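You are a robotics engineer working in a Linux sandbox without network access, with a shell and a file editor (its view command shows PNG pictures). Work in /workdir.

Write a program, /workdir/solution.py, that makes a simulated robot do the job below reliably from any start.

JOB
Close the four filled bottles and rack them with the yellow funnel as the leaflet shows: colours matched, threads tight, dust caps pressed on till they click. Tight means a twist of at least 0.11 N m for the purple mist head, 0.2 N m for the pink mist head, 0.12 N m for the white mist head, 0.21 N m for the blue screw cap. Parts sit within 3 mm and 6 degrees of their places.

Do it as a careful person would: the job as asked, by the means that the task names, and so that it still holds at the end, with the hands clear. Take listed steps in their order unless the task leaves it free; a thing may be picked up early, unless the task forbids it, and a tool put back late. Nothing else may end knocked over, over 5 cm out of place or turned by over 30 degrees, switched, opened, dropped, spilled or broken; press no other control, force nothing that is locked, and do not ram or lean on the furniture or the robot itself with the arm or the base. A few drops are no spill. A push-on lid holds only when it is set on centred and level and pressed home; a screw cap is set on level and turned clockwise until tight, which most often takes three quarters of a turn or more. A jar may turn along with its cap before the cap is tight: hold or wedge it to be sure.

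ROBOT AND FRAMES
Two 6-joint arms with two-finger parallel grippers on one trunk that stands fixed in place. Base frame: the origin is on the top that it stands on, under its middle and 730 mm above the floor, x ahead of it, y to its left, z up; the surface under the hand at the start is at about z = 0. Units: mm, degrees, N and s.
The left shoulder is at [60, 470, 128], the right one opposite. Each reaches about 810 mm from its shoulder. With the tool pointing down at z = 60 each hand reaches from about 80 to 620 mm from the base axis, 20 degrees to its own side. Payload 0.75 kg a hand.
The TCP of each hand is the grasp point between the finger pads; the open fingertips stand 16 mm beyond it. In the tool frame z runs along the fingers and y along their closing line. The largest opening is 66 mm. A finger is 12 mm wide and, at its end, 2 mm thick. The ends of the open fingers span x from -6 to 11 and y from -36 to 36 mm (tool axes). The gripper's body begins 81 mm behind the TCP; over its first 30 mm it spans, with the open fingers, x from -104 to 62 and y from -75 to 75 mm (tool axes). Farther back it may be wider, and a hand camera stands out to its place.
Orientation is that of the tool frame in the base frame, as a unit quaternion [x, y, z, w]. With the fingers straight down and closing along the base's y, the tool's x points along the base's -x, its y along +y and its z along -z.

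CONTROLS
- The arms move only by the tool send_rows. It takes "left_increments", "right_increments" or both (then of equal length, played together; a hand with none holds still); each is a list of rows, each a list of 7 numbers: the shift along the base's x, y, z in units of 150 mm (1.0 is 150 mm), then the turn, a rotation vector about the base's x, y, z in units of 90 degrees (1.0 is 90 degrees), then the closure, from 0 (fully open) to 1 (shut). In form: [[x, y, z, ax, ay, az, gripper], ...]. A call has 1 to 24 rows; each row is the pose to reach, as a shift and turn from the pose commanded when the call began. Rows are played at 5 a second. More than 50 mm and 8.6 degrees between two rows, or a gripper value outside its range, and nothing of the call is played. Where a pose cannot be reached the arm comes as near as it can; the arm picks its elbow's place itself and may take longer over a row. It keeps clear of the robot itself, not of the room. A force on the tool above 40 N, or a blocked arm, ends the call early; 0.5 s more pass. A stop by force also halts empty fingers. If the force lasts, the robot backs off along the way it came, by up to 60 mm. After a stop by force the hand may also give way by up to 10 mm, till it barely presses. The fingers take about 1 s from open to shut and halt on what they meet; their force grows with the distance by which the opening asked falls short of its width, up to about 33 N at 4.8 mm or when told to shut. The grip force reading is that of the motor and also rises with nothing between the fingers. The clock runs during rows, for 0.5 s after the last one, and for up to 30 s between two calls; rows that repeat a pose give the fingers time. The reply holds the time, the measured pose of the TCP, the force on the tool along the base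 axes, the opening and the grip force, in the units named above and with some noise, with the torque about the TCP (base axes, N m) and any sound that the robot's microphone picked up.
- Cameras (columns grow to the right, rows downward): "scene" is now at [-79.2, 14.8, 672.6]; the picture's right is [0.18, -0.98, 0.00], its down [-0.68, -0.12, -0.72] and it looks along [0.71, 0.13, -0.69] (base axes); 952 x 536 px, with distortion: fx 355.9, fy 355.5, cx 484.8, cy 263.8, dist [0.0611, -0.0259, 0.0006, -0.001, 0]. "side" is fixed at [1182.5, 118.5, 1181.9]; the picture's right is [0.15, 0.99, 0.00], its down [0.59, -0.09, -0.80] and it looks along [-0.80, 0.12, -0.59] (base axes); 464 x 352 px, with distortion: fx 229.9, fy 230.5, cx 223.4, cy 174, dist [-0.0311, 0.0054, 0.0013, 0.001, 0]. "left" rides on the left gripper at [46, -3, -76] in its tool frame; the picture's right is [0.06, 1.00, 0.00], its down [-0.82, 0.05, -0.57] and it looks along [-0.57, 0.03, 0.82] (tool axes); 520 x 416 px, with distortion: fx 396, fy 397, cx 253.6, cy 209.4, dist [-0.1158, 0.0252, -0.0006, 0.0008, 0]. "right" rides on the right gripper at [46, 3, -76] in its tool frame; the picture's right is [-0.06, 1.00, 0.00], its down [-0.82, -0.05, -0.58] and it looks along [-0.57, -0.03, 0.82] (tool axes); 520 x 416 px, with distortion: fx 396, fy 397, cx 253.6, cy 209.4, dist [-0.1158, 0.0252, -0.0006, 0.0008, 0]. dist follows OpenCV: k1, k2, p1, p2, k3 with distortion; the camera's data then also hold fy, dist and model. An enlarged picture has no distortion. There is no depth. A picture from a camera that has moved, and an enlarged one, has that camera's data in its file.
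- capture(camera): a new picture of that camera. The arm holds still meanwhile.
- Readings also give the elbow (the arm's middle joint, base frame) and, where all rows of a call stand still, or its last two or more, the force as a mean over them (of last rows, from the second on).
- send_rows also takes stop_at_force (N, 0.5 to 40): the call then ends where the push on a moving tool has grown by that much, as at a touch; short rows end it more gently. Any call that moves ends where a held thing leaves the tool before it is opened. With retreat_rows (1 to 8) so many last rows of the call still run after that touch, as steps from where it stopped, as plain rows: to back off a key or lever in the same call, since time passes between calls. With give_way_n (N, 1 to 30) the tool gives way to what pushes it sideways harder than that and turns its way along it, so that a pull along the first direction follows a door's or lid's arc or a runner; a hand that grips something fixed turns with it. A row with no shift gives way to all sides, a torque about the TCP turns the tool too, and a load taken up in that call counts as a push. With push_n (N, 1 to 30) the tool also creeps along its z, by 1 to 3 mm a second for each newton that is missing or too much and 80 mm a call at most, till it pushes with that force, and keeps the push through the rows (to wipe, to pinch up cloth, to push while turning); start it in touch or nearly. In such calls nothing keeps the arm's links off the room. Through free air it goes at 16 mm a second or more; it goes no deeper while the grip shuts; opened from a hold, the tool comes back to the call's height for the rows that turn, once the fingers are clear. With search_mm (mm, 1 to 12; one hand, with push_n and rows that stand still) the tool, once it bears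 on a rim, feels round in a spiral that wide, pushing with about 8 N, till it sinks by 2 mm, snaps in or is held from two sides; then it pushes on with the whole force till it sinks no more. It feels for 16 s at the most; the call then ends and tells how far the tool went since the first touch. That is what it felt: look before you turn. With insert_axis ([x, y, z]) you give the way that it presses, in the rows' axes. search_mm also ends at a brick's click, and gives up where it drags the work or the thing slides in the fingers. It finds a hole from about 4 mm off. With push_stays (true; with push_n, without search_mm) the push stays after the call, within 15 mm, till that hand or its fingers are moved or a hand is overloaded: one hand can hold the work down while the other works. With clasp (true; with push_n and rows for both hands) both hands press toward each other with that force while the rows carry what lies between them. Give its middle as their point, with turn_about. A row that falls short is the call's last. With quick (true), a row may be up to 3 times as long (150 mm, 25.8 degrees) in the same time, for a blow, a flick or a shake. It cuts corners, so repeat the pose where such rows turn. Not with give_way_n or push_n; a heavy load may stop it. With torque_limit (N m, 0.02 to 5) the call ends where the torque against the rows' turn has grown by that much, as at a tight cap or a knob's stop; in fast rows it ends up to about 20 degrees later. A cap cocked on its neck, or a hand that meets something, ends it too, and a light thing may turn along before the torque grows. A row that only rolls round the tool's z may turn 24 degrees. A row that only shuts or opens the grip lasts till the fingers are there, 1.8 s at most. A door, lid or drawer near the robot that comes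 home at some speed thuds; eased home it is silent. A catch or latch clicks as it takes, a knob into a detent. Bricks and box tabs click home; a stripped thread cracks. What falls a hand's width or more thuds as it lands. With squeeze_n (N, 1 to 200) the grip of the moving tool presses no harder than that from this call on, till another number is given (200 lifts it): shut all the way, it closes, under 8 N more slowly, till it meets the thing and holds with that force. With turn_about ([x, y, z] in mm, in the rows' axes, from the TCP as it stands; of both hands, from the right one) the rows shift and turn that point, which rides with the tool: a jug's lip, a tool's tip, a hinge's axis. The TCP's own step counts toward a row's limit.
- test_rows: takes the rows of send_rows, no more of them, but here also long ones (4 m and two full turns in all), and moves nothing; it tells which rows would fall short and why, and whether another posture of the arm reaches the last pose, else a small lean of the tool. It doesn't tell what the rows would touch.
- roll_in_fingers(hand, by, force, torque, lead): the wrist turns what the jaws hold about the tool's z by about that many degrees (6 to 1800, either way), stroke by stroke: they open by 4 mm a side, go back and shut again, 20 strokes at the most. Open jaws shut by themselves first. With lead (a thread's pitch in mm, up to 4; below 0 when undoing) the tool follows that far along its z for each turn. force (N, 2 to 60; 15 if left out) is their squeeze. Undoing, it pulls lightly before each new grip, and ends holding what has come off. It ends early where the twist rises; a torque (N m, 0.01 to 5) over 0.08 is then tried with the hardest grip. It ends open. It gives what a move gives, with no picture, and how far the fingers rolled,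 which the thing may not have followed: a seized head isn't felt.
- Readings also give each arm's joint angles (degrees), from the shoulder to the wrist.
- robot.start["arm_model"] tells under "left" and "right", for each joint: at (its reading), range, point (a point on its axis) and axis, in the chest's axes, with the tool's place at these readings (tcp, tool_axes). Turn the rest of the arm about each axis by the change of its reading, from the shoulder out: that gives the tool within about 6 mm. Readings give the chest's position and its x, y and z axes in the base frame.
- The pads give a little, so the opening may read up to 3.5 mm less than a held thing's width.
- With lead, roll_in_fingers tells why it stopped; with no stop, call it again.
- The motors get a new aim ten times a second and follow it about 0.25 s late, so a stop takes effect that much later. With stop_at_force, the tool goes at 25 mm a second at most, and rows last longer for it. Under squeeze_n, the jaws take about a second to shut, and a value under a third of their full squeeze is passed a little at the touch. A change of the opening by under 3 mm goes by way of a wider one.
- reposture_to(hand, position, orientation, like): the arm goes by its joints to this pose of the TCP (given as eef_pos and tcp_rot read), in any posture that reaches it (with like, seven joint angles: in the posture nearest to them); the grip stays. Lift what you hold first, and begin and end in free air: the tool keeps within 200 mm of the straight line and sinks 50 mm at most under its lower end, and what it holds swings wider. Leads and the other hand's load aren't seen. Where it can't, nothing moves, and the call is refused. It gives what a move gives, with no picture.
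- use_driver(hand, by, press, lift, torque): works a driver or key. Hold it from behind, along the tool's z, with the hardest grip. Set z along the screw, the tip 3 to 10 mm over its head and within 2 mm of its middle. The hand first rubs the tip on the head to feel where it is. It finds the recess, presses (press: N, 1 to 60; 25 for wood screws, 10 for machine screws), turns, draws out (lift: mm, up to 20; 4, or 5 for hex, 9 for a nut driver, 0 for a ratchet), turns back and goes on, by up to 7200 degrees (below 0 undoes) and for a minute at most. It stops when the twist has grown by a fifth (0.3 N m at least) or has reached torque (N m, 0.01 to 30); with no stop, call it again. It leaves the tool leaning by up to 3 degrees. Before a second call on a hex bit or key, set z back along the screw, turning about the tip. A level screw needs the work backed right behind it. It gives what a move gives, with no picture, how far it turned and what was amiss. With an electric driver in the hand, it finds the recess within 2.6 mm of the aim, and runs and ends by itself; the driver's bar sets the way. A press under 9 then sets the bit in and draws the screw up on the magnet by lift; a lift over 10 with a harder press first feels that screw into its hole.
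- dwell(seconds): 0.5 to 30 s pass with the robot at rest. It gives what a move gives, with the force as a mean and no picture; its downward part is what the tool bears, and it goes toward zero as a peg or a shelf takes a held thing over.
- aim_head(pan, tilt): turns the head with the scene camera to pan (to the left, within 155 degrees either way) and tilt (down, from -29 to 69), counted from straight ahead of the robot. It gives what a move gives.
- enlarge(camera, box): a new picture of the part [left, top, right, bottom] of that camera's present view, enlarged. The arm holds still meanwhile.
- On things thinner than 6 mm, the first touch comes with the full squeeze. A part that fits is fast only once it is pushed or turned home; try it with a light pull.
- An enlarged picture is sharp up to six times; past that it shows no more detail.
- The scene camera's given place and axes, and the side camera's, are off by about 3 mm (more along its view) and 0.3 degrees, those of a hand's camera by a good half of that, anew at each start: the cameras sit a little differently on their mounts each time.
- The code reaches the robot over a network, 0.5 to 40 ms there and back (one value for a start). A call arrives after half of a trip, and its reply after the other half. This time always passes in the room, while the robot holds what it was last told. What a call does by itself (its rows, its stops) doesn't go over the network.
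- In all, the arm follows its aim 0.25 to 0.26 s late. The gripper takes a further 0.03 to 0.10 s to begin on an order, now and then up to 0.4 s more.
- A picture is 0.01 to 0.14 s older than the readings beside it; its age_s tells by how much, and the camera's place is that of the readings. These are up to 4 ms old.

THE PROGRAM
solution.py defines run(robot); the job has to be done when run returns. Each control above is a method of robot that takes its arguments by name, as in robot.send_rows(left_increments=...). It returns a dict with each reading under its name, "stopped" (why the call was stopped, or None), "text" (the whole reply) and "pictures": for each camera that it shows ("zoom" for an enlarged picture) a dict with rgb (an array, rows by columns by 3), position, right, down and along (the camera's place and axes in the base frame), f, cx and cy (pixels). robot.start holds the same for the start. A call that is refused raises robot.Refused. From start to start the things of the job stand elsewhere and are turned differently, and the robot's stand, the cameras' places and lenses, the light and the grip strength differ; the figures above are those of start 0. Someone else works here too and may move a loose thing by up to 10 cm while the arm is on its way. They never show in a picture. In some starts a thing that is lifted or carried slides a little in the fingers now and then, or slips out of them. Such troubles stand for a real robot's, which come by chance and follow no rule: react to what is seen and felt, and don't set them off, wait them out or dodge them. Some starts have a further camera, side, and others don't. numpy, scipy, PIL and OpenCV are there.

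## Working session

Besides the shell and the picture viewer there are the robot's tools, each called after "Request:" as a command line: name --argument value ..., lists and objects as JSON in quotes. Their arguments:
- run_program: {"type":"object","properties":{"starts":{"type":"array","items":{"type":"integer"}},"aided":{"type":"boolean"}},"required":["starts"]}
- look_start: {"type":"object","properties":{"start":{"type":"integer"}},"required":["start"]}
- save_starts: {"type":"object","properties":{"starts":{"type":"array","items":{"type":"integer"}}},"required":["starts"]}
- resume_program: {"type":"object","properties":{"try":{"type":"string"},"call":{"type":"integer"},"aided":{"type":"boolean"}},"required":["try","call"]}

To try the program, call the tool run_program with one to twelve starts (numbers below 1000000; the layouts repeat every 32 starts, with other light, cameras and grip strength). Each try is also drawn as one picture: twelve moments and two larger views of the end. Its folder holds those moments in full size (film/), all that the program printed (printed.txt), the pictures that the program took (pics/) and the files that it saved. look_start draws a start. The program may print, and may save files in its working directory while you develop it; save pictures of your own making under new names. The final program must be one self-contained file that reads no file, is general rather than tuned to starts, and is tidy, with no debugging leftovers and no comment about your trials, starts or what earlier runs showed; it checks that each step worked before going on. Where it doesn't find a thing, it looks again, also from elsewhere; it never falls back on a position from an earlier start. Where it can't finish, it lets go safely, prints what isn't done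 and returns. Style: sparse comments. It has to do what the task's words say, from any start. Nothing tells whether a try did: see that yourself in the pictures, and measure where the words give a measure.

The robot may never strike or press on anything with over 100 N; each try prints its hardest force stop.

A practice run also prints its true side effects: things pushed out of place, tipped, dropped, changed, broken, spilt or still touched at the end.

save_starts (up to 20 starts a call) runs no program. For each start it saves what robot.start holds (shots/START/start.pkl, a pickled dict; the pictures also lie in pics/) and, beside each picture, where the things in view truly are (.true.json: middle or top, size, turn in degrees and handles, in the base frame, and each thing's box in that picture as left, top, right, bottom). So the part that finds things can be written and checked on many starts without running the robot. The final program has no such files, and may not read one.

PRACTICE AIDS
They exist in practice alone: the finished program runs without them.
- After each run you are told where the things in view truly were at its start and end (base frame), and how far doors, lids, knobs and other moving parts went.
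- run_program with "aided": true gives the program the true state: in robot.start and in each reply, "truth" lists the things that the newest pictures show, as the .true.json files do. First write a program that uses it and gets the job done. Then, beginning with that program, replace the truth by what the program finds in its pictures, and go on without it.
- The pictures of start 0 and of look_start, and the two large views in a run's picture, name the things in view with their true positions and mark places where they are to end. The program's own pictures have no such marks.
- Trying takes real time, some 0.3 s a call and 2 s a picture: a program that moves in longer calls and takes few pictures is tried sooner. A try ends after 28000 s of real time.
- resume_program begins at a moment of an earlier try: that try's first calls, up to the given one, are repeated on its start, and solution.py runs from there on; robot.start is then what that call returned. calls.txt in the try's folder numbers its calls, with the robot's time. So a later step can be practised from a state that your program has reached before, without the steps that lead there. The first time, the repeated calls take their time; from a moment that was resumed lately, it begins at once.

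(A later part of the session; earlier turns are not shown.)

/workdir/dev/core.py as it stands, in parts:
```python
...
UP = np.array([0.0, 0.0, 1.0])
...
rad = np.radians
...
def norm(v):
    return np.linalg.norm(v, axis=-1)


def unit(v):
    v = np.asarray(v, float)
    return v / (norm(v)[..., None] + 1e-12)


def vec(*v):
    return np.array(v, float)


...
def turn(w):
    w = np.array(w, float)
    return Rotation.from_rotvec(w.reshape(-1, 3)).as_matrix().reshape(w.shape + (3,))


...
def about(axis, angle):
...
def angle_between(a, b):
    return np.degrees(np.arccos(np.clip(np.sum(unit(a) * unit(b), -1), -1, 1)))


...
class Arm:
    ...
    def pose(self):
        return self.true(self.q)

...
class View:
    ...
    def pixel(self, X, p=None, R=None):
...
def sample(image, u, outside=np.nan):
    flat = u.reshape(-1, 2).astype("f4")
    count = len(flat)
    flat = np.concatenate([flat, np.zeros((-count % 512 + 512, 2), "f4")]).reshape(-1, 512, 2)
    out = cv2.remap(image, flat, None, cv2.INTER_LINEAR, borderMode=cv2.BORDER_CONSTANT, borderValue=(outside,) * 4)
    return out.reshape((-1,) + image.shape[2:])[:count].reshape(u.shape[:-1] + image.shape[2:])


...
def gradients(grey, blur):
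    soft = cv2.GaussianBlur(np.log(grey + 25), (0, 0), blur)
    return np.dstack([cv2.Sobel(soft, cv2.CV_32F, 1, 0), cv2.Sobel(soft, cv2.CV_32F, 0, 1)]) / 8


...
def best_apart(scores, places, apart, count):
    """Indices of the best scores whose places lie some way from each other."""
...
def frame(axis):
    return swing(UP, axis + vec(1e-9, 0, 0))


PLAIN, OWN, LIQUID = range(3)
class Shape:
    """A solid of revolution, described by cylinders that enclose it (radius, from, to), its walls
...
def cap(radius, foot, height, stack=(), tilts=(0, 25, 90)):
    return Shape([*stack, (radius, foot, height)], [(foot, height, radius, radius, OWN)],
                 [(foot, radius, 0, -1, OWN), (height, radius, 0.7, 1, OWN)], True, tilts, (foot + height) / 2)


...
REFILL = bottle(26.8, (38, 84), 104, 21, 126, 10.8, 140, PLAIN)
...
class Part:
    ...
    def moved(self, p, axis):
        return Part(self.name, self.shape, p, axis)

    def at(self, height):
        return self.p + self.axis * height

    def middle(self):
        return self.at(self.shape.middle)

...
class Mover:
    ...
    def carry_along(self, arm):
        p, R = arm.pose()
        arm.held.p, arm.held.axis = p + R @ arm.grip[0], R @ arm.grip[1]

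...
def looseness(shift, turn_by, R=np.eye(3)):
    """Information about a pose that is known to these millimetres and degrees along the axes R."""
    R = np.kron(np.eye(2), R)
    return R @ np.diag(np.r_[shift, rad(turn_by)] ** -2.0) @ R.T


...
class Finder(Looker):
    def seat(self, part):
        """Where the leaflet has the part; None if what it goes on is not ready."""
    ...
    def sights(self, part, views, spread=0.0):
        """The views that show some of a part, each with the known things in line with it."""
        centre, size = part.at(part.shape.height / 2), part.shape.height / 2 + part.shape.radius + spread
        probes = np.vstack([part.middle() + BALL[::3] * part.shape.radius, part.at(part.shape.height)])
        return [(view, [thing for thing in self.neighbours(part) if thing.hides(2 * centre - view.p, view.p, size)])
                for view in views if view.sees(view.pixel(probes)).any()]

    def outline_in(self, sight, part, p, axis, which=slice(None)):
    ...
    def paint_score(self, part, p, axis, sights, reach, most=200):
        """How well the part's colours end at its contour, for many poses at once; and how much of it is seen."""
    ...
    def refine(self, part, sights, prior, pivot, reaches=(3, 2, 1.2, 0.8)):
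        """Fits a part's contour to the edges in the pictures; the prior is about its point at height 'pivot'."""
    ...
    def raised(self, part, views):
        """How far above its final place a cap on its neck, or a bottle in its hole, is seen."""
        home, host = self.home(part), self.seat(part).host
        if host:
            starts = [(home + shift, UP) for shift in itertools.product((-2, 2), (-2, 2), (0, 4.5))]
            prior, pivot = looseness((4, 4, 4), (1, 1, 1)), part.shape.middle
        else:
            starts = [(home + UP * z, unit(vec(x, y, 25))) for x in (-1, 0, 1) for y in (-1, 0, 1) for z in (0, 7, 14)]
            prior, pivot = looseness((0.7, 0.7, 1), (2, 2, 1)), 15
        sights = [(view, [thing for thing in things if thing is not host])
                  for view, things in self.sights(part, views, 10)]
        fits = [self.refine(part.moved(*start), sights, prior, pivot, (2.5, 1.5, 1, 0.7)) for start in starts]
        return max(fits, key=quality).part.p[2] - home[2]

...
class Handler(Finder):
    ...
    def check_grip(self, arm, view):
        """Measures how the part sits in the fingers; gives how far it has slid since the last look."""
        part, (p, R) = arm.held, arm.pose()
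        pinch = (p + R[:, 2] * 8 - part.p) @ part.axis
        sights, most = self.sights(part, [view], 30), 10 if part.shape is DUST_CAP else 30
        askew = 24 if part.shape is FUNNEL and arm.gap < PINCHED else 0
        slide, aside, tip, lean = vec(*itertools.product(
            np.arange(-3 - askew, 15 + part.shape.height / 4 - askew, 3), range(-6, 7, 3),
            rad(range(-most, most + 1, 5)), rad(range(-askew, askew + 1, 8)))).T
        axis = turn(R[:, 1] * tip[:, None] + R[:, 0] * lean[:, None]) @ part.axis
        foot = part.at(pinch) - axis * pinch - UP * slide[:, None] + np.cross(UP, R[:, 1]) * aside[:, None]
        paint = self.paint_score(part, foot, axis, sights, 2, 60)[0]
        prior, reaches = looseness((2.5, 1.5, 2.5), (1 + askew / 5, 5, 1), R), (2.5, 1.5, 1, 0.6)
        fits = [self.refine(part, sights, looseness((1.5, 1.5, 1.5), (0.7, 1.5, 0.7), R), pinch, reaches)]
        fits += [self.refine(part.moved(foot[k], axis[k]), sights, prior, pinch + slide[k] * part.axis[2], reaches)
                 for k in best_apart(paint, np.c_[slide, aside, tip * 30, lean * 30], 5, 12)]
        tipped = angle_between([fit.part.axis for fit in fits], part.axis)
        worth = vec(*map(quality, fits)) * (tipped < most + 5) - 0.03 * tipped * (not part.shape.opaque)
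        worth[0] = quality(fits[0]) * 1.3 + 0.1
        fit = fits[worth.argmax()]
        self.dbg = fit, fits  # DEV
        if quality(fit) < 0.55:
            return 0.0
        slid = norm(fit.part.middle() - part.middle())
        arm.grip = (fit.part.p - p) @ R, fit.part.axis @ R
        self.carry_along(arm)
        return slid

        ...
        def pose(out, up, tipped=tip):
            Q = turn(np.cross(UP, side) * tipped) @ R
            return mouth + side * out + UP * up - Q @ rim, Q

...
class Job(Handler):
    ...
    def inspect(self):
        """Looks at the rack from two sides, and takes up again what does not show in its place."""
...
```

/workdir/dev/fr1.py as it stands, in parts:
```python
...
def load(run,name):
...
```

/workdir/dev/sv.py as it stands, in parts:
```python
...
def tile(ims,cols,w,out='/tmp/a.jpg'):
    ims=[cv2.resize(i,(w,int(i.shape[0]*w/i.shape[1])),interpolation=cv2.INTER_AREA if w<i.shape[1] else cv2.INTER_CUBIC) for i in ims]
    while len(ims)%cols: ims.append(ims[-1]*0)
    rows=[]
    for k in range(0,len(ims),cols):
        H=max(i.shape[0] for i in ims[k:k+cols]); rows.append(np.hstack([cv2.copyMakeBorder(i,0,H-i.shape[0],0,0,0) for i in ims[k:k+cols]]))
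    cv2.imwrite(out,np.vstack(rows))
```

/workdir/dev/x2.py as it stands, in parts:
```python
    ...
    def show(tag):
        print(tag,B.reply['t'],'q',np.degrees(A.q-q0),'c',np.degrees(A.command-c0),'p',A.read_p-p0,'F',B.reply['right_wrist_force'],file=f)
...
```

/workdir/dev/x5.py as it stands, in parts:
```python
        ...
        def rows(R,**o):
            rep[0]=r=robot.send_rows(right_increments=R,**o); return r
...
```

View /tmp/a.jpg

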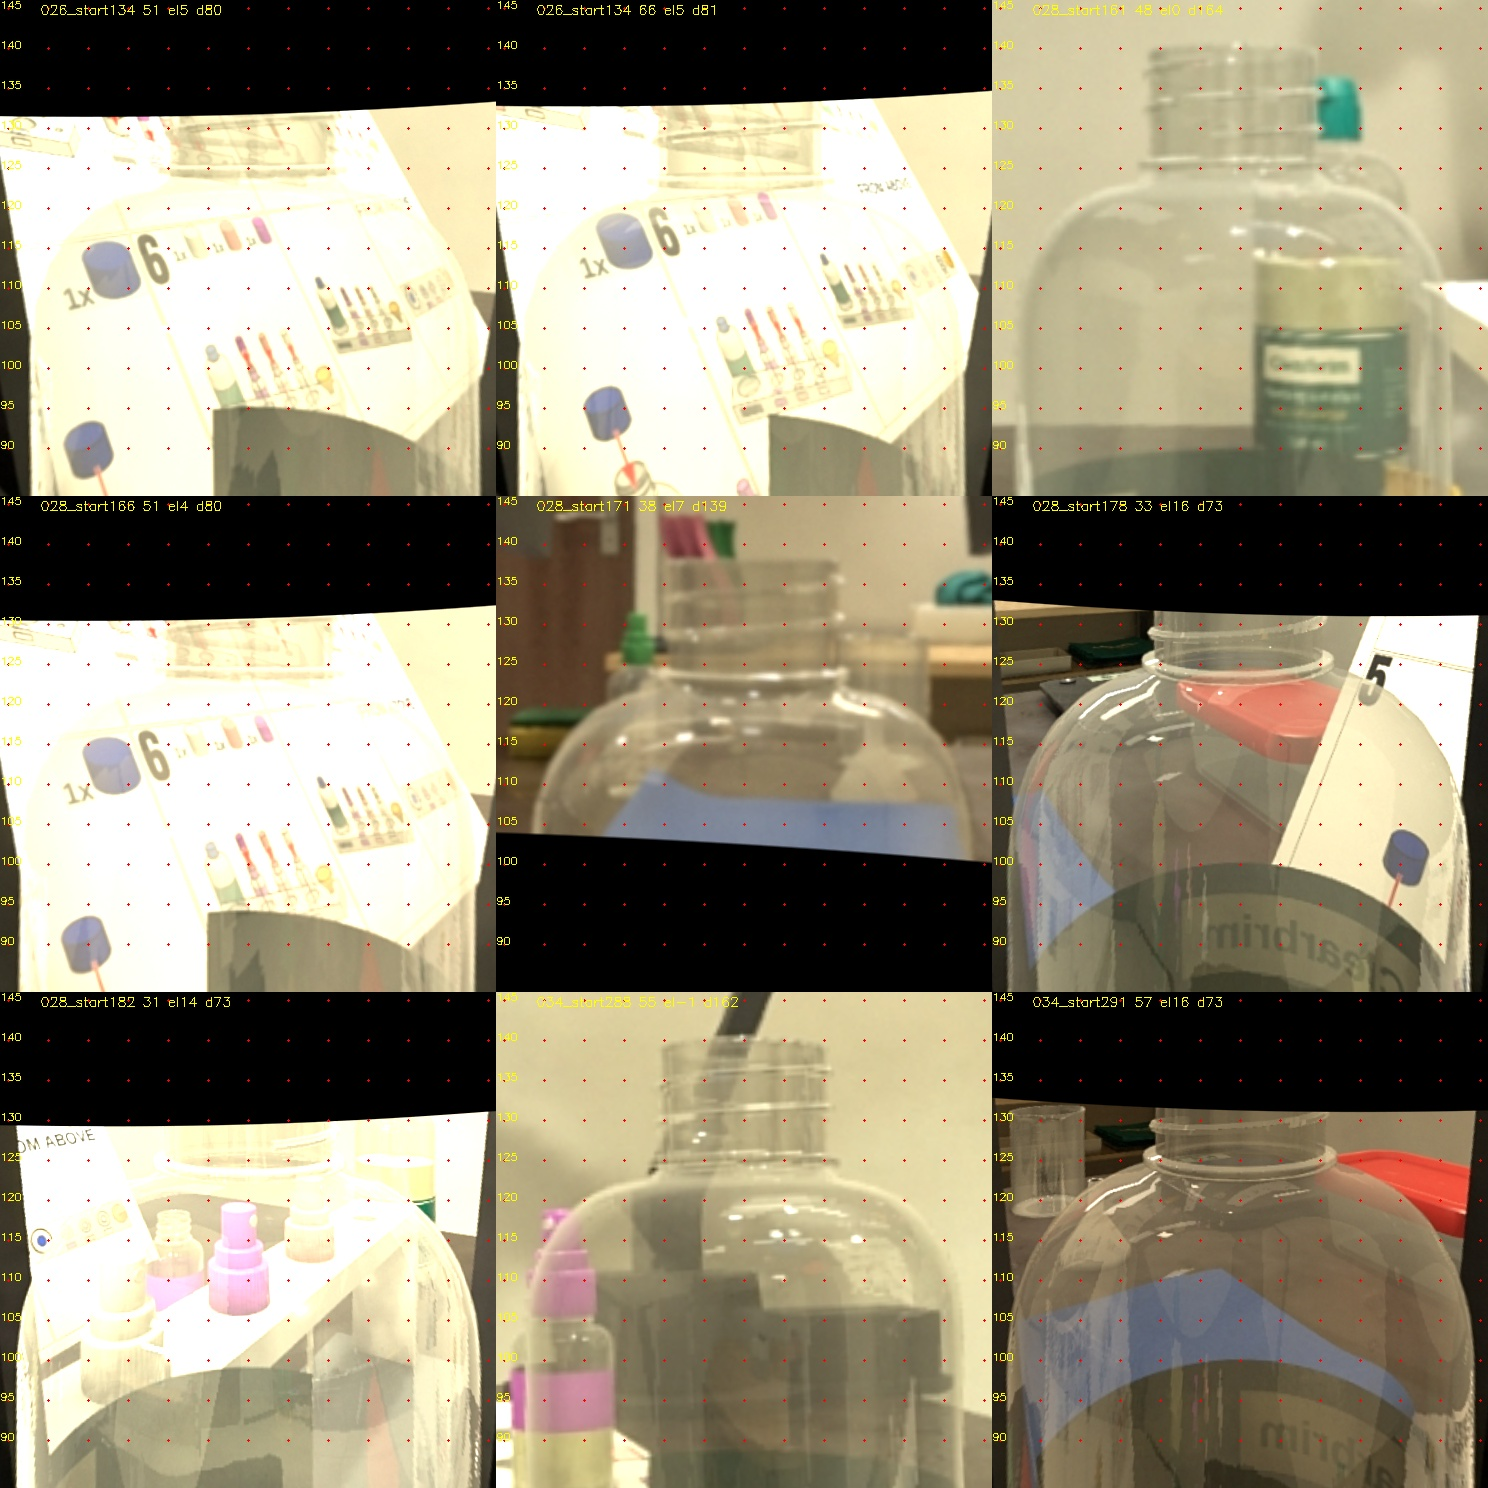

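```bash
cd /workdir; cat > /tmp/g5.py <<'E'
from t3 import *
import core
J=[j for j in pickle.load(open('/tmp/held.pkl','rb')) if j[3]=='refill bottle']
def mk(shoulder=106.5,rounding=16.5,ring=(125.5,11.9),neck=10.5,hem=PLAIN,band=(38,84),radius=26.8,neckwall=True):
    wide=radius+.2
    walls=[(2,band[0],radius,radius,LIQUID),(*band,wide,wide,OWN),(band[1],shoulder,radius,radius,PLAIN),(128,140,neck,neck,PLAIN)]
    rims=[(0,radius,radius/7,-1,LIQUID),(band[0],wide,0,-1,hem),(band[1],wide,0,1,hem),(shoulder+rounding,radius,rounding,1,PLAIN),(140,neck,0,1,PLAIN)]
    if ring: rims+=[(*ring,0,1,PLAIN)]*2
    return Shape([(radius,0,123),(11.8,123,140)],walls,rims,False,(0,35,90),140/3)
V={'old':REFILL,'a':mk(ring=None),'b':mk(),'s105':mk(105,18),'s108':mk(108,15),'s107.5/16.5':mk(107.5),'s105.5/16.5':mk(105.5),'r124.5':mk(ring=(124.5,11.9)),'r126.5':mk(ring=(126.5,11.9)),'b83':mk(band=(38,83)),'b85':mk(band=(38,85)),'R27':mk(radius=27)}
def one(j):
    B,v=load(j[0],j[1]); arm=v.arm; P=arm.held
    p,R=arm.pose(); pinch=(p+R[:,2]*8-P.p)@P.axis; sights=B.sights(P,[v],30); o=[]
    for S in V.values():
        P.shape=S
        f=max([B.refine(P.moved(P.at(pinch)-UP*(pinch+dz),UP),sights,looseness((1.5,1.5,1.5),(0.5,.5,0.5),R),pinch,(2.5,1.5,1,.6)) for dz in(-1.5,0,1.5)],key=lambda f:f.edges)
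        o.append(f.edges)
    return o,angle_between(R[:,2],-UP)
R=Pool(2).map(one,[j for j in J if j[4]==0])
E=np.array([r[0] for r in R]); T=np.array([r[1] for r in R])
for k,n in enumerate(V): print(n,*['%.3f'%E[m,k].mean() for m in(T<5,(T>5)&(T<15),T>15)])
E
time ./py /tmp/g5.py
```

```text
old 0.737 0.679 0.749
a 0.754 0.695 0.725
b 0.724 0.677 0.725
s105 0.734 0.666 0.684
s108 0.753 0.697 0.740
s107.5/16.5 0.759 0.687 0.736
s105.5/16.5 0.727 0.670 0.705
r124.5 0.748 0.696 0.725
r126.5 0.739 0.679 0.682
b83 0.716 0.670 0.708
b85 0.730 0.675 0.683
R27 0.728 0.689 0.724
real	0m7.351s
user	0m13.059s
sys	0m0.232s
```

```bash
cd /workdir; cat > /tmp/g6.py <<'E'
from t3 import *
J=pickle.load(open('/tmp/held.pkl','rb'))
for name in 'refill bottle','white-banded bottle':
  H=[j for j in J if j[3]==name]; rows=[]
  for k,j in enumerate(H[:-1]):
    if j[2].startswith('pick') and H[k+1][2].startswith('aim') and H[k+1][0]==j[0]:
        n=0
        while k+1+n<len(H) and H[k+1+n][2].startswith('aim') and H[k+1+n][0]==j[0]: n+=1
        B0,v0=load(j[0],j[1]); g0=v0.arm.grip; B1,v1=load(j[0],H[k+1][1]); R=v1.arm.pose()[1]
        if norm((v1.arm.held.p-B1.seat(v1.arm.held).p)[:2])>15: continue
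        d=pickle.load(open(j[0]+'/v/%03d.pkl'%(H[k+1][1]+1),'rb')); g1=d['arms'][v0.arm.name=='right']['grip']
        w=R@(g1[0]-g0[0]); sw=unit(np.cross(UP,R[:,1]))
        rows.append((w@sw,w@R[:,1],w[2],n,j[0][5:],angle_between(R[:,2],-UP),H[k+1][4]))
  print(name)
  for r in sorted(rows): print('%5.1f %5.1f %5.1f  n%d %s tilt %.0f true %d'%r,'<<<'*(r[3]>1))
E
./py /tmp/g6.py
```

```text
refill bottle
 -7.3   0.3   0.8  n4 030_start232 tilt 1 true 1 <<<
 -3.0   0.8   1.0  n12 029_start195 tilt 1 true 1 <<<
 -2.7   0.3  -0.8  n1 026_start134 tilt 30 true 1 
 -2.3  -0.4  -1.0  n1 030_start165 tilt 1 true 1 
 -2.0   0.6   0.2  n1 028_start166 tilt 29 true 1 
 -2.0  -0.6  -1.0  n1 027_start155 tilt 1 true 2 
 -1.9   0.7   0.4  n1 027_start137 tilt 10 true 0 
 -1.8   0.0   0.3  n1 029_start207 tilt 9 true 0 
 -1.7  -0.5  -0.3  n1 034_start288 tilt 59 true 1 
 -1.7  -0.7  -0.7  n1 034_start294 tilt 0 true 1 
 -1.5  -0.3  -1.7  n1 027_start151 tilt 10 true 1 
 -1.5   0.8   1.5  n14 034_start294 tilt 30 true 0 <<<
 -1.5  -1.2   0.4  n1 027_start111 tilt 10 true 0 
 -1.2  -0.4   0.6  n10 026_start134 tilt 30 true 0 <<<
 -1.1   0.5   0.3  n1 028_start161 tilt 59 true 1 
 -1.1   1.0  -1.1  n4 028_start182 tilt 20 true 0 <<<
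 -1.1   1.0   0.8  n1 027_start76 tilt 11 true 0 
 -1.1   0.4  -0.7  n1 035_start288 tilt 0 true 0 
 -1.1  -0.2  -1.1  n1 035_start290 tilt 10 true 0 
 -1.0   1.6   0.0  n2 030_start231 tilt 0 true 1 <<<
 -0.8   0.4   0.3  n1 035_start297 tilt 10 true 0 
 -0.8  -0.6   0.1  n1 030_start251 tilt 1 true 1 
 -0.8  -0.9   0.3  n1 030_start255 tilt 10 true 0 
 -0.7   0.3   0.5  n1 030_start236 tilt 9 true 1 
 -0.3  -0.7  -0.6  n1 027_start135 tilt 1 true 0 
 -0.3   0.0  -1.3  n1 028_start178 tilt 20 true 1 
 -0.3  -0.9   0.2  n1 028_start186 tilt 10 true 0 
 -0.2   1.2   1.0  n1 030_start182 tilt 0 true 1 
 -0.2   0.8   0.9  n1 030_start233 tilt 10 true 1 
 -0.2  -0.4  -0.7  n1 030_start247 tilt 11 true 1 
 -0.1   1.3  -1.1  n1 026_start150 tilt 1 true 1 
 -0.1  -0.2   1.8  n1 027_start95 tilt 9 true 1 
 -0.0  -0.9  -1.0  n1 028_start171 tilt 0 true 1 
  0.1   1.1   0.8  n1 029_start195 tilt 0 true 0 
  0.2  -0.7  -0.8  n1 028_start165 tilt 1 true 1 
  0.2  -0.4   0.9  n1 027_start129 tilt 11 true 1 
  0.2   0.3  -1.0  n1 029_start194 tilt 10 true 1 
  0.2   0.2  -0.1  n1 028_start179 tilt 0 true 1 
  0.3  -0.5  -0.3  n1 026_start131 tilt 1 true 1 
  0.3  -1.2  -0.1  n1 028_start164 tilt 10 true 1 
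  0.5  -0.3   0.4  n1 030_start234 tilt 0 true 0 
  0.9   0.4  -0.1  n1 028_start174 tilt 1 true 0 
  1.0  -0.3  -0.9  n2 034_start291 tilt 21 true 1 <<<
  1.6   0.0   0.2  n1 027_start138 tilt 0 true 0 
  1.6  -0.5   0.1  n2 035_start291 tilt 1 true 1 <<<
  1.7  -0.0  -0.3  n1 027_start136 tilt 0 true 0 
white-banded bottle
 -1.4  -0.1   0.9  n1 028_start179 tilt 38 true 2 
 -1.3  -0.0  -0.5  n1 030_start234 tilt 0 true 0 
 -1.2   0.3   0.1  n1 030_start247 tilt 10 true 0 
 -1.1   0.0  -0.0  n1 030_start233 tilt 50 true 0 
 -1.0  -0.2   1.4  n1 035_start288 tilt 20 true 0 
 -0.8  -0.7  -1.0  n2 027_start137 tilt 50 true 1 <<<
 -0.8  -0.2  -0.3  n1 027_start151 tilt 11 true 0 
 -0.7  -0.1  -0.1  n3 030_start236 tilt 30 true 0 <<<
 -0.7   0.0   0.1  n1 027_start155 tilt 20 true 0 
 -0.6  -0.2   0.7  n1 035_start291 tilt 0 true 0 
 -0.6  -0.4  -0.2  n2 028_start186 tilt 0 true 0 <<<
 -0.5   0.3   0.4  n1 027_start95 tilt 0 true 0 
 -0.5  -0.5   0.1  n1 027_start138 tilt 10 true 0 
 -0.5   0.1   1.3  n1 027_start111 tilt 0 true 0 
 -0.5  -0.3   0.2  n1 030_start251 tilt 20 true 0 
 -0.4   0.6   0.5  n1 030_start231 tilt 20 true 0 
 -0.4   0.4  -0.7  n1 028_start161 tilt 41 true 1 
 -0.4  -0.9   0.1  n1 030_start255 tilt 1 true 1 
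 -0.4   0.1   0.4  n1 027_start136 tilt 11 true 0 
 -0.3  -0.2   1.5  n1 026_start134 tilt 1 true 1 
 -0.2  -0.0   0.8  n1 028_start166 tilt 1 true 0 
 -0.2   0.1  -0.3  n1 026_start131 tilt 0 true 0 
 -0.1  -0.1   0.4  n2 030_start165 tilt 10 true 0 <<<
 -0.0   0.3  -0.2  n1 028_start174 tilt 10 true 0 
 -0.0   0.6  -0.2  n1 028_start182 tilt 40 true 0 
  0.2  -0.1   0.7  n1 027_start135 tilt 20 true 0 
  0.3   0.1   1.2  n2 030_start232 tilt 10 true 0 <<<
  0.4   0.1   0.6  n1 028_start178 tilt 0 true 0 
  0.5   0.2   1.2  n1 026_start150 tilt 20 true 0 
  0.5   0.1  -0.0  n1 028_start165 tilt 11 true 0 
  0.6   0.6  -0.3  n5 028_start171 tilt 40 true 1 <<<
  0.8   0.2  -0.3  n4 035_start290 tilt 41 true 1 <<<
  0.8   0.1  -0.2  n1 035_start297 tilt 41 true 1 
  0.9  -0.2  -0.2  n1 030_start182 tilt 20 true 0 
  1.0  -0.3  -0.4  n2 027_start76 tilt 30 true 0 <<<
  1.3   0.4   0.5  n1 027_start129 tilt 31 true 0 
  1.4   0.4   0.5  n1 028_start164 tilt 31 true 0 
```

```bash
cd /workdir; cat > /tmp/g7.py <<'E'
from t3 import *
def mk(shoulder=107,rounding=16.5,ring=(124.8,11.9),neck=10.5,hem=PLAIN,band=(38,84),radius=26.8,n=2):
    wide=radius+.2
    walls=[(2,band[0],radius,radius,LIQUID),(*band,wide,wide,OWN),(band[1],shoulder,radius,radius,PLAIN),(128,140,neck,neck,PLAIN)]
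    rims=[(0,radius,radius/7,-1,LIQUID),(band[0],wide,0,-1,hem),(band[1],wide,0,1,hem),(shoulder+rounding,radius,rounding,1,PLAIN),(140,neck,0,1,PLAIN)]
    if ring: rims+=[(*ring,0,1,PLAIN)]*n
    return Shape([(radius,0,123),(11.8,123,140)],walls,rims,False,(0,35,90),140/3)
if __name__=='__main__':
  ims=[]
  for r,i in ('029:195',14),('030:232',52),('030:231',51),('035:291',35),('035:290',38),('034:291',57):
    B,v=load(r,i); arm=v.arm; P=arm.held; P.shape=mk(); p,R=arm.pose(); pinch=(p+R[:,2]*8-P.p)@P.axis
    f=B.refine(P,B.sights(P,[v],30),looseness((1.5,1.5,1.5),(0.5,.5,0.5),R),pinch,(2.5,1.5,1,.6)); P.p,P.axis=f.part.p,f.part.axis
    im=show(B,v,[P.name],r,1.3)
    a=np.linspace(0,6.28,150); ring=about(2,a)[:,:,0]@frame(P.axis).T
    pts=np.concatenate([v.pixel(P.at(107+16.5*np.sin(t))+ring*(10.3+16.5*np.cos(t))) for t in np.linspace(0,1.57,12)]+[v.pixel(P.at(3)+ring*26.8)])
    cv2.polylines(im,[cv2.convexHull((pts*16).astype('i4'))],True,(255,0,255),1,16,4)
    ims.append(im)
  tile(ims,3,520)
E
./py /tmp/g7.py
```

```text
(no output)
```

View /tmp/a.jpg

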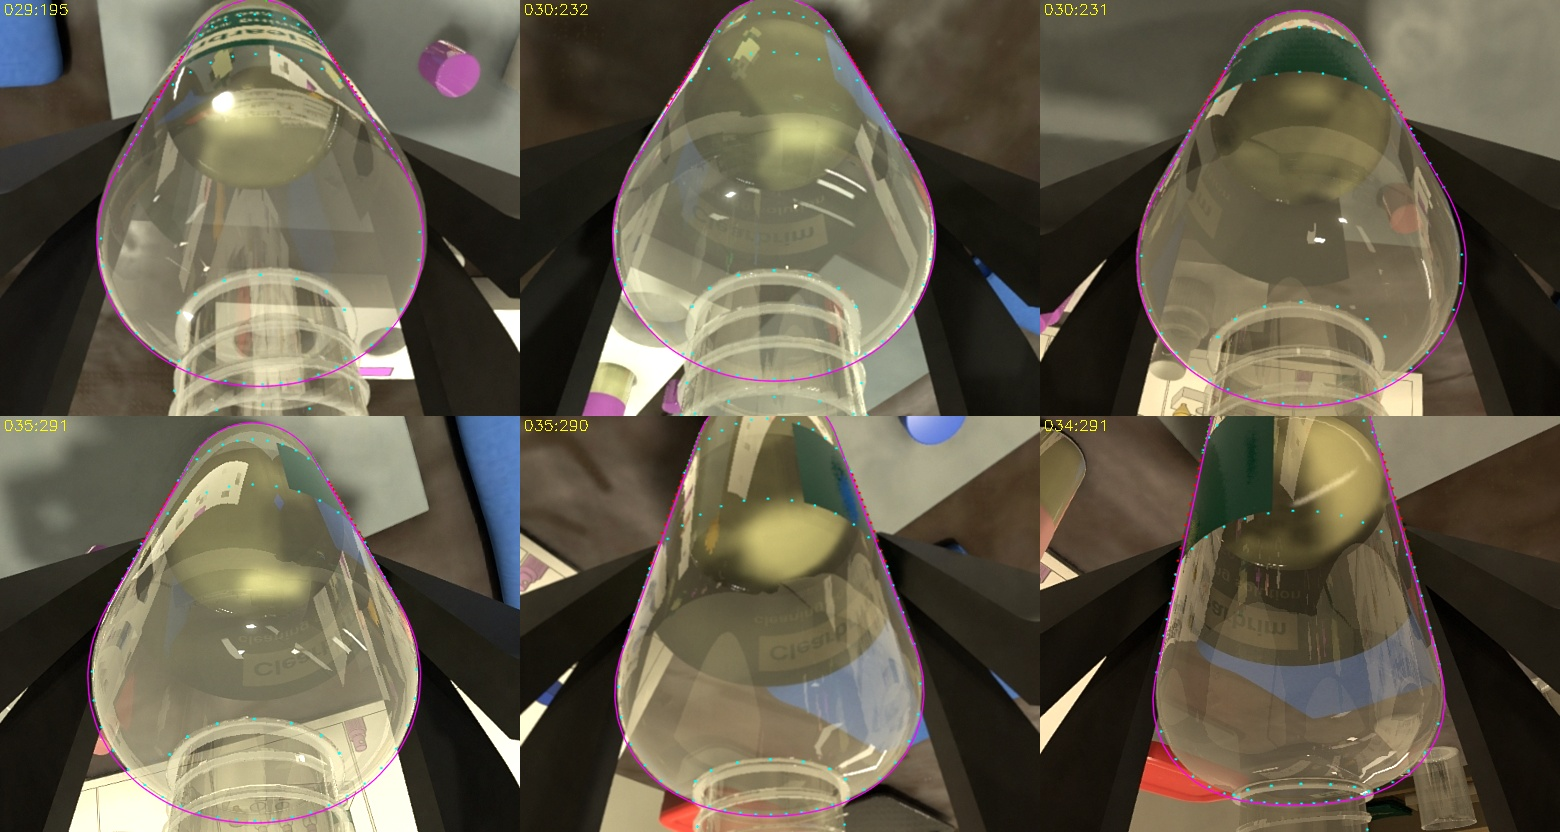

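```bash
cd /workdir; cp /tmp/g7.py dev/g7.py; cat > dev/g8.py <<'E'
from g7 import *
J=pickle.load(open('/tmp/held.pkl','rb'))
def seqs(name):
    S=[]
    for j in J:
        if j[3]!=name: continue
        if j[2].startswith('pick'): S.append([j])
        elif S and S[-1][0][0]==j[0]: S[-1].append(j)
    return [s for s in S if len(s)>1]
def chain(a):
    s,V=a[0],VAR; L=[load(j[0],j[1]) for j in s]; g0=L[0][1].arm.grip; out={}
    for n,(shape,f) in V.items():
        g=g0; o=[]
        for (B,v),j in zip(L,s):
            arm=v.arm; arm.held.shape=shape or arm.held.shape; arm.grip=g; B.carry_along(arm); slid=f(B,arm,v); g=arm.grip; R=arm.pose()[1]
            w=R@(g[0]-g0[0]); o.append((w@unit(np.cross(UP,R[:,1])),w@R[:,1],w[2],angle_between(arm.held.axis,UP),j[4],slid))
        out[n]=np.array(o)
    return out
def test(name,V,detail=True):
    global VAR; VAR=V; S=seqs(name); R=Pool(2).map(chain,[(s,) for s in S],1)
    for n in V:
        F=np.array([r[n][1] for r in R]); A=np.concatenate([r[n][2:] for r in R])
        print('%-10s first: swing %.2f sd %.2f max %.1f | y sd %.2f max %.1f | z %.2f sd %.2f | tilt err rms %.2f slid max %.1f || later: tilt err med %.1f rms %.1f'%(n,F[:,0].mean(),F[:,0].std(),abs(F[:,0]).max(),F[:,1].std(),abs(F[:,1]).max(),F[:,2].mean(),F[:,2].std(),np.sqrt(np.mean((F[:,3]-F[:,4])**2)),max(r[n][0,5] for r in R),np.median(abs(A[:,3]-A[:,4])),np.sqrt(np.mean((A[:,3]-A[:,4])**2))))
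        if detail:
            for s,r in zip(S,R):
                if len(s)>3: print('     ',s[0][0][5:],' '.join('%.0f/%d'%tuple(x) for x in r[n][1:,3:5]))
    return S,R
E
cat > /tmp/g9.py <<'E'
from g8 import *
old=Handler.check_grip
test('refill bottle',{'old':(REFILL,old),'n0':(mk(ring=None),old),'n2':(mk(),old),'n4':(mk(n=4),old)},False)
E
time ./py /tmp/g9.py
```

```text
old        first: swing -0.53 sd 1.11 max 2.7 | y sd 0.67 max 1.6 | z 0.07 sd 0.84 | tilt err rms 0.62 slid max 2.0 || later: tilt err med 4.6 rms 11.9
n0         first: swing -0.56 sd 1.09 max 3.5 | y sd 0.69 max 1.5 | z 0.41 sd 0.79 | tilt err rms 0.64 slid max 2.0 || later: tilt err med 5.5 rms 12.0
n2         first: swing -0.68 sd 1.52 max 7.7 | y sd 0.71 max 1.7 | z 0.51 sd 0.81 | tilt err rms 0.60 slid max 2.3 || later: tilt err med 4.0 rms 11.8
n4         first: swing -0.64 sd 1.53 max 7.7 | y sd 0.72 max 1.7 | z 0.60 sd 0.75 | tilt err rms 0.59 slid max 2.2 || later: tilt err med 3.2 rms 11.7
real	0m39.786s
user	1m16.534s
sys	0m0.407s
```

```bash
cd /workdir; cat > /tmp/g9.py <<'E'
from g8 import *
old=Handler.check_grip
def support(self,part,p,axis,sight,blur,cap):
    view=sight[0]
    if getattr(view,'g',(0,))[0]!=blur: view.g=blur,gradients(view.grey,blur)
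    X,_,u,du,weight,_=self.outline_in(sight,part,p,axis)
    g=sample(view.g[1],u,0); n=unit(du)
    s=(np.abs(np.sum(g*n,-1))-2*np.abs(np.sum(g*n[...,::-1]*(1,-1),-1))).clip(0,cap)/cap
    return (weight*np.sqrt(s)).sum(-1)/(weight.sum(-1)+10)
def var(blur=2,cap=.06,pen=.01,tipsd=1.0,fine=1.2,bonus=1.1):
  def f(self,arm,view):
    part,(p,R)=arm.held,arm.pose()
    pinch=(p+R[:,2]*8-part.p)@part.axis; sights=self.sights(part,[view],30)
    slide,aside,tip,y=vec(*itertools.product(np.arange(-2,2.1,1),np.arange(-2,2.1,1),rad(np.arange(-12,12.1,1.5)),(-1,0,1))).T
    axis=turn(R[:,1]*tip[:,None])@part.axis
    foot=part.at(pinch)-axis*pinch-UP*slide[:,None]+np.cross(UP,R[:,1])*aside[:,None]+R[:,1]*y[:,None]
    s=support(self,part,foot,axis,sights[0],blur,cap)
    prior=looseness((1.,1.,1.),(.7,tipsd,.7),R)
    fits=[self.refine(part,sights,looseness((1.5,1.5,1.5),(.7,tipsd,.7),R),pinch,(2.5,1.5,1,.6))]
    fits+=[self.refine(part.moved(foot[k],axis[k]),sights,prior,pinch,(1,.6)) for k in best_apart(s*(1-pen*np.degrees(abs(tip))),np.c_[slide,aside,tip*40,y],1.9,8)]
    P=vec(*[x.part.p for x in fits]); A=vec(*[x.part.axis for x in fits])
    w=support(self,part,P,A,sights[0],fine,cap)*(1-pen*angle_between(A,part.axis)); w[0]*=bonus
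    fit=fits[w.argmax()]
    slid=norm(fit.part.middle()-part.middle()); arm.grip=(fit.part.p-p)@R,fit.part.axis@R; self.carry_along(arm); return slid
  return f
if __name__=='__main__':
  test('refill bottle',{'n2':(mk(),var()),'n3 cap.12':(mk(n=3),var(cap=.12)),'n2 pen.02':(mk(),var(pen=.02))},True)
E
time ./py /tmp/g9.py
```

```text
n2         first: swing -0.45 sd 1.18 max 3.9 | y sd 0.71 max 1.7 | z 0.60 sd 0.66 | tilt err rms 0.69 slid max 3.7 || later: tilt err med 0.9 rms 2.6
      026_start134 3/0 1/3 3/7 3/5 15/12 17/16 3/1 3/3 4/6 3/5
      028_start182 1/0 1/0 1/1 0/1
      029_start195 1/1 1/2 1/2 2/3 2/3 2/3 3/4 4/5 5/6 6/7 7/7 5/6
      030_start232 1/1 7/7 7/6 6/6
      034_start294 2/0 0/5 3/5 2/9 2/13 14/16 16/17 19/20 21/21 22/22 21/22 22/22 22/22 20/25
n3 cap.12  first: swing -0.49 sd 1.17 max 3.8 | y sd 0.73 max 1.7 | z 0.72 sd 0.63 | tilt err rms 0.59 slid max 2.2 || later: tilt err med 0.4 rms 1.4
      026_start134 2/0 1/3 2/7 2/5 12/12 16/16 1/1 3/3 7/6 5/5
      028_start182 1/0 1/0 1/1 0/1
      029_start195 1/1 2/2 2/2 3/3 3/3 3/3 4/4 5/5 6/6 6/7 7/7 6/6
      030_start232 1/1 7/7 7/6 6/6
      034_start294 1/0 4/5 3/5 9/9 13/13 16/16 17/17 19/20 20/21 21/22 21/22 22/22 22/22 20/25
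n2 pen.02  first: swing -0.45 sd 1.18 max 3.9 | y sd 0.71 max 1.7 | z 0.60 sd 0.66 | tilt err rms 0.69 slid max 3.7 || later: tilt err med 0.9 rms 2.6
      026_start134 3/0 1/3 3/7 3/5 10/12 12/16 1/1 3/3 4/6 4/5
      028_start182 1/0 1/0 1/1 0/1
      029_start195 1/1 1/2 1/2 2/3 2/3 2/3 3/4 4/5 5/6 6/7 7/7 5/6
      030_start232 1/1 7/7 7/6 6/6
      034_start294 2/0 0/5 3/5 2/9 2/13 14/16 16/17 19/20 21/21 22/22 21/22 22/22 22/22 20/25
real	0m53.555s
user	1m38.497s
sys	0m4.786s
```

```bash
cd /workdir; cat > /tmp/g10.py <<'E'
from g8 import *
old=Handler.check_grip
def support(self,part,p,axis,sight,blur,cap,pw):
    view=sight[0]
    X,_,u,du,weight,_=self.outline_in(sight,part,p,axis)
    g=sample(gradients(view.grey,blur),u,0); n=unit(du)
    s=(np.abs(np.sum(g*n,-1))-2*np.abs(np.sum(g*n[...,::-1]*(1,-1),-1))).clip(0,cap)/cap
    return (weight*s**pw).sum(-1)/(weight.sum(-1)+10)
def var(blur=2,cap=.2,pen=.01,tipsd=1.0,fine=1.2,bonus=1.05,pw=.5,pa=1):
  def f(self,arm,view):
    part,(p,R)=arm.held,arm.pose()
    pinch=(p+R[:,2]*8-part.p)@part.axis; sights=self.sights(part,[view],30)
    fits=[self.refine(part,sights,looseness((1.5,1.5,1.5),(.7,tipsd,.7),R),pinch,(2.5,1.5,1,.6))]
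    slide,aside,tip=vec(*itertools.product(np.arange(-3,15+part.shape.height/4,3),range(-6,7,3),rad(range(-30,31,5)))).T
    axis=turn(R[:,1]*tip[:,None])@part.axis
    foot=part.at(pinch)-axis*pinch-UP*slide[:,None]+np.cross(UP,R[:,1])*aside[:,None]
    paint=self.paint_score(part,foot,axis,sights,2,60)[0]
    fits+=[self.refine(part.moved(foot[k],axis[k]),sights,looseness((2.5,1.5,2.5),(1,5,1),R),pinch+slide[k]*part.axis[2],(2.5,1.5,1,.6)) for k in best_apart(paint,np.c_[slide,aside,tip*30],5,12)]
    slide,aside,tip,y=vec(*itertools.product((-1.5,0,1.5),np.arange(-2,2.1,1),rad(np.arange(-12,12.1,1.5)),(-1,0,1))).T
    axis=turn(R[:,1]*tip[:,None])@part.axis
    foot=part.at(pinch)-axis*pinch-UP*slide[:,None]+np.cross(UP,R[:,1])*aside[:,None]+R[:,1]*y[:,None]
    s=support(self,part,foot,axis,sights[0],blur,cap,pw)
    prior=looseness((1.,1.,1.),(.7,tipsd,.7),R)
    fits+=[self.refine(part.moved(foot[k],axis[k]),sights,prior,pinch,(1,.6)) for k in best_apart(s*(1-pen*np.degrees(abs(tip))),np.c_[slide,aside,tip*40,y],1.9,8)]
    P=vec(*[x.part.p for x in fits]); A=vec(*[x.part.axis for x in fits])
    w=support(self,part,P,A,sights[0],fine,cap,pw)*(1-pen*angle_between(A,part.axis))*(1+pa*vec(*[x.paint for x in fits])); w[0]*=bonus; w[1:13]/=1.15
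    fit=fits[w.argmax()]
    slid=norm(fit.part.middle()-part.middle()); arm.grip=(fit.part.p-p)@R,fit.part.axis@R; self.carry_along(arm); return slid
  return f
if __name__=='__main__':
  test('refill bottle',{'n3':(mk(n=3),var()),'pw.8':(mk(n=3),var(pw=.8)),'n0':(mk(ring=None),var(pw=.8))},True)
  test('white-banded bottle',{'old':(None,old),'new':(None,var()),'pw.8':(None,var(pw=.8))},True)
E
time T=500 ./py /tmp/g10.py
```

```text
n3         first: swing -0.57 sd 1.58 max 6.4 | y sd 0.77 max 1.7 | z 0.55 sd 0.67 | tilt err rms 0.57 slid max 4.0 || later: tilt err med 0.4 rms 1.1
      026_start134 1/0 0/3 3/7 2/5 12/12 16/16 1/1 2/3 6/6 5/5
      028_start182 1/0 0/0 0/1 0/1
      029_start195 1/1 2/2 2/2 4/3 3/3 3/3 4/4 5/5 6/6 6/7 7/7 6/6
      030_start232 1/1 7/7 7/6 6/6
      034_start294 1/0 2/5 5/5 9/9 11/13 17/16 16/17 19/20 21/21 22/22 22/22 21/22 21/22 25/25
pw.8       first: swing -0.50 sd 1.30 max 5.7 | y sd 0.76 max 1.7 | z 0.71 sd 0.82 | tilt err rms 0.97 slid max 4.0 || later: tilt err med 0.3 rms 1.1
      026_start134 1/0 0/3 3/7 4/5 12/12 16/16 1/1 2/3 6/6 5/5
      028_start182 1/0 0/0 0/1 0/1
      029_start195 1/1 2/2 2/2 4/3 3/3 3/3 4/4 5/5 6/6 6/7 7/7 6/6
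      030_start232 1/1 7/7 7/6 6/6
      034_start294 1/0 2/5 3/5 10/9 16/13 16/16 17/17 20/20 21/21 22/22 22/22 22/22 22/22 25/25
n0         first: swing -1.59 sd 3.19 max 15.3 | y sd 0.76 max 2.4 | z 0.74 sd 1.04 | tilt err rms 2.41 slid max 4.1 || later: tilt err med 1.0 rms 2.7
      026_start134 1/0 2/3 3/7 5/5 13/12 15/16 1/1 1/3 5/6 4/5
      028_start182 1/0 1/0 1/1 2/1
      029_start195 9/1 9/2 9/2 8/3 8/3 8/3 8/4 8/5 6/6 6/7 6/7 6/6
      030_start232 1/1 7/7 7/6 1/6
      034_start294 3/0 1/5 3/5 4/9 11/13 15/16 16/17 19/20 22/21 22/22 21/22 22/22 22/22 25/25
old        first: swing -0.19 sd 0.75 max 1.6 | y sd 0.33 max 0.9 | z 0.25 sd 0.53 | tilt err rms 0.41 slid max 1.7 || later: tilt err med 0.6 rms 1.6
      028_start171 0/1 1/2 2/3 1/4 0/3
      030_start236 0/0 0/0 0/1
      035_start290 1/1 0/0 0/1 1/4
new        first: swing -0.46 sd 1.59 max 7.9 | y sd 0.32 max 0.9 | z 0.24 sd 0.57 | tilt err rms 0.87 slid max 2.0 || later: tilt err med 0.4 rms 1.0
      028_start171 1/1 3/2 3/3 3/4 2/3
      030_start236 0/0 0/0 0/1
      035_start290 1/1 1/0 1/1 5/4
pw.8       first: swing -0.45 sd 1.55 max 7.9 | y sd 0.31 max 0.9 | z 0.28 sd 0.53 | tilt err rms 0.93 slid max 1.9 || later: tilt err med 0.4 rms 1.0
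      028_start171 1/1 3/2 3/3 3/4 1/3
      030_start236 0/0 0/0 0/1
      035_start290 1/1 1/0 1/1 5/4
real	1m27.582s
user	2m44.941s
sys	0m4.632s
```

```bash
cd /workdir; cat > /tmp/g11.py <<'E'
from g8 import *
import inspect,textwrap,core
old=Handler.check_grip
def mod(*subs):
    s=textwrap.dedent(inspect.getsource(old))
    for a,b in subs: assert a in s,a; s=s.replace(a,b)
    d={}; exec(s,core.__dict__,d); return d['check_grip']
t7=("(0.7, 1.5, 0.7)","(0.5, 0.6, 0.5)"); t3=("(0.7, 1.5, 0.7)","(0.3, 0.3, 0.3)"); s1=("(1.5, 1.5, 1.5)","(1, 1, 1)")
if __name__=='__main__':
  S,R=test('refill bottle',{'old':(REFILL,old),'n3':(mk(n=3),old),'n3 t.6':(mk(n=3),mod(t7)),'n3 t.3':(mk(n=3),mod(t3)),'n3 t.3 s1':(mk(n=3),mod(t3,s1)),'r125.3':(mk(107.5,ring=(125.3,11.9),n=3),mod(t7)),'R27':(mk(107.5,ring=(125.3,12),radius=27,n=3),mod(t7))},False)
  for s,r in zip(S,R):
    if max(abs(r[n][1,0]) for n in r)>2.2 or len(s)>2: print(s[0][0][5:],s[0][1],len(s)-1,*['%5.1f'%r[n][1,0] for n in r])
E
time T=500 ./py /tmp/g11.py
```

```text
old        first: swing -0.53 sd 1.11 max 2.7 | y sd 0.67 max 1.6 | z 0.07 sd 0.84 | tilt err rms 0.62 slid max 2.0 || later: tilt err med 4.6 rms 11.9
n3         first: swing -0.66 sd 1.50 max 7.7 | y sd 0.72 max 1.7 | z 0.61 sd 0.77 | tilt err rms 0.58 slid max 2.1 || later: tilt err med 3.9 rms 11.9
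n3 t.6     first: swing -0.20 sd 0.91 max 2.0 | y sd 0.61 max 1.5 | z 0.62 sd 0.64 | tilt err rms 0.45 slid max 2.4 || later: tilt err med 4.0 rms 11.6
n3 t.3     first: swing -0.16 sd 0.84 max 1.9 | y sd 0.43 max 1.0 | z 0.55 sd 0.65 | tilt err rms 0.47 slid max 2.5 || later: tilt err med 4.0 rms 11.6
n3 t.3 s1  first: swing -0.17 sd 0.81 max 1.9 | y sd 0.43 max 0.9 | z 0.57 sd 0.74 | tilt err rms 0.47 slid max 1.8 || later: tilt err med 4.0 rms 11.6
r125.3     first: swing -0.26 sd 0.97 max 2.0 | y sd 0.63 max 1.5 | z 0.27 sd 0.60 | tilt err rms 0.45 slid max 2.1 || later: tilt err med 3.9 rms 11.7
R27        first: swing -0.61 sd 0.92 max 2.3 | y sd 0.59 max 1.5 | z -0.05 sd 0.61 | tilt err rms 0.43 slid max 2.6 || later: tilt err med 4.0 rms 11.7
026_start134 51 10  -1.8  -2.5  -0.5  -0.2  -0.3  -0.4  -0.9
026_start134 66 1  -2.7  -3.5  -1.5  -1.0  -0.9  -1.9  -2.3
028_start166 51 1  -2.1  -2.7  -0.9  -0.5  -0.4  -1.1  -1.4
028_start182 31 4  -1.1  -1.3  -0.2  -0.2  -0.1   0.1  -0.3
029_start195 14 12  -2.0  -7.7   1.9  -0.2  -0.3   1.8   0.6
030_start165 59 1  -2.3  -1.9  -2.0  -1.9  -1.9  -2.0  -2.3
030_start231 51 2  -1.1  -0.9  -0.9  -0.8  -0.8  -1.0  -1.2
030_start232 52 4   1.0   0.6   0.6   0.7   0.7   0.7   0.4
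034_start291 57 2   1.0   0.5   0.5   0.5   0.5   0.4  -0.1
034_start294 56 14  -1.5  -1.9   1.3   1.6   1.4   1.0   0.7
035_start291 35 2   1.8   1.6   1.6   1.5   1.5   1.6   1.3
real	1m9.093s
user	2m11.289s
sys	0m0.664s
```

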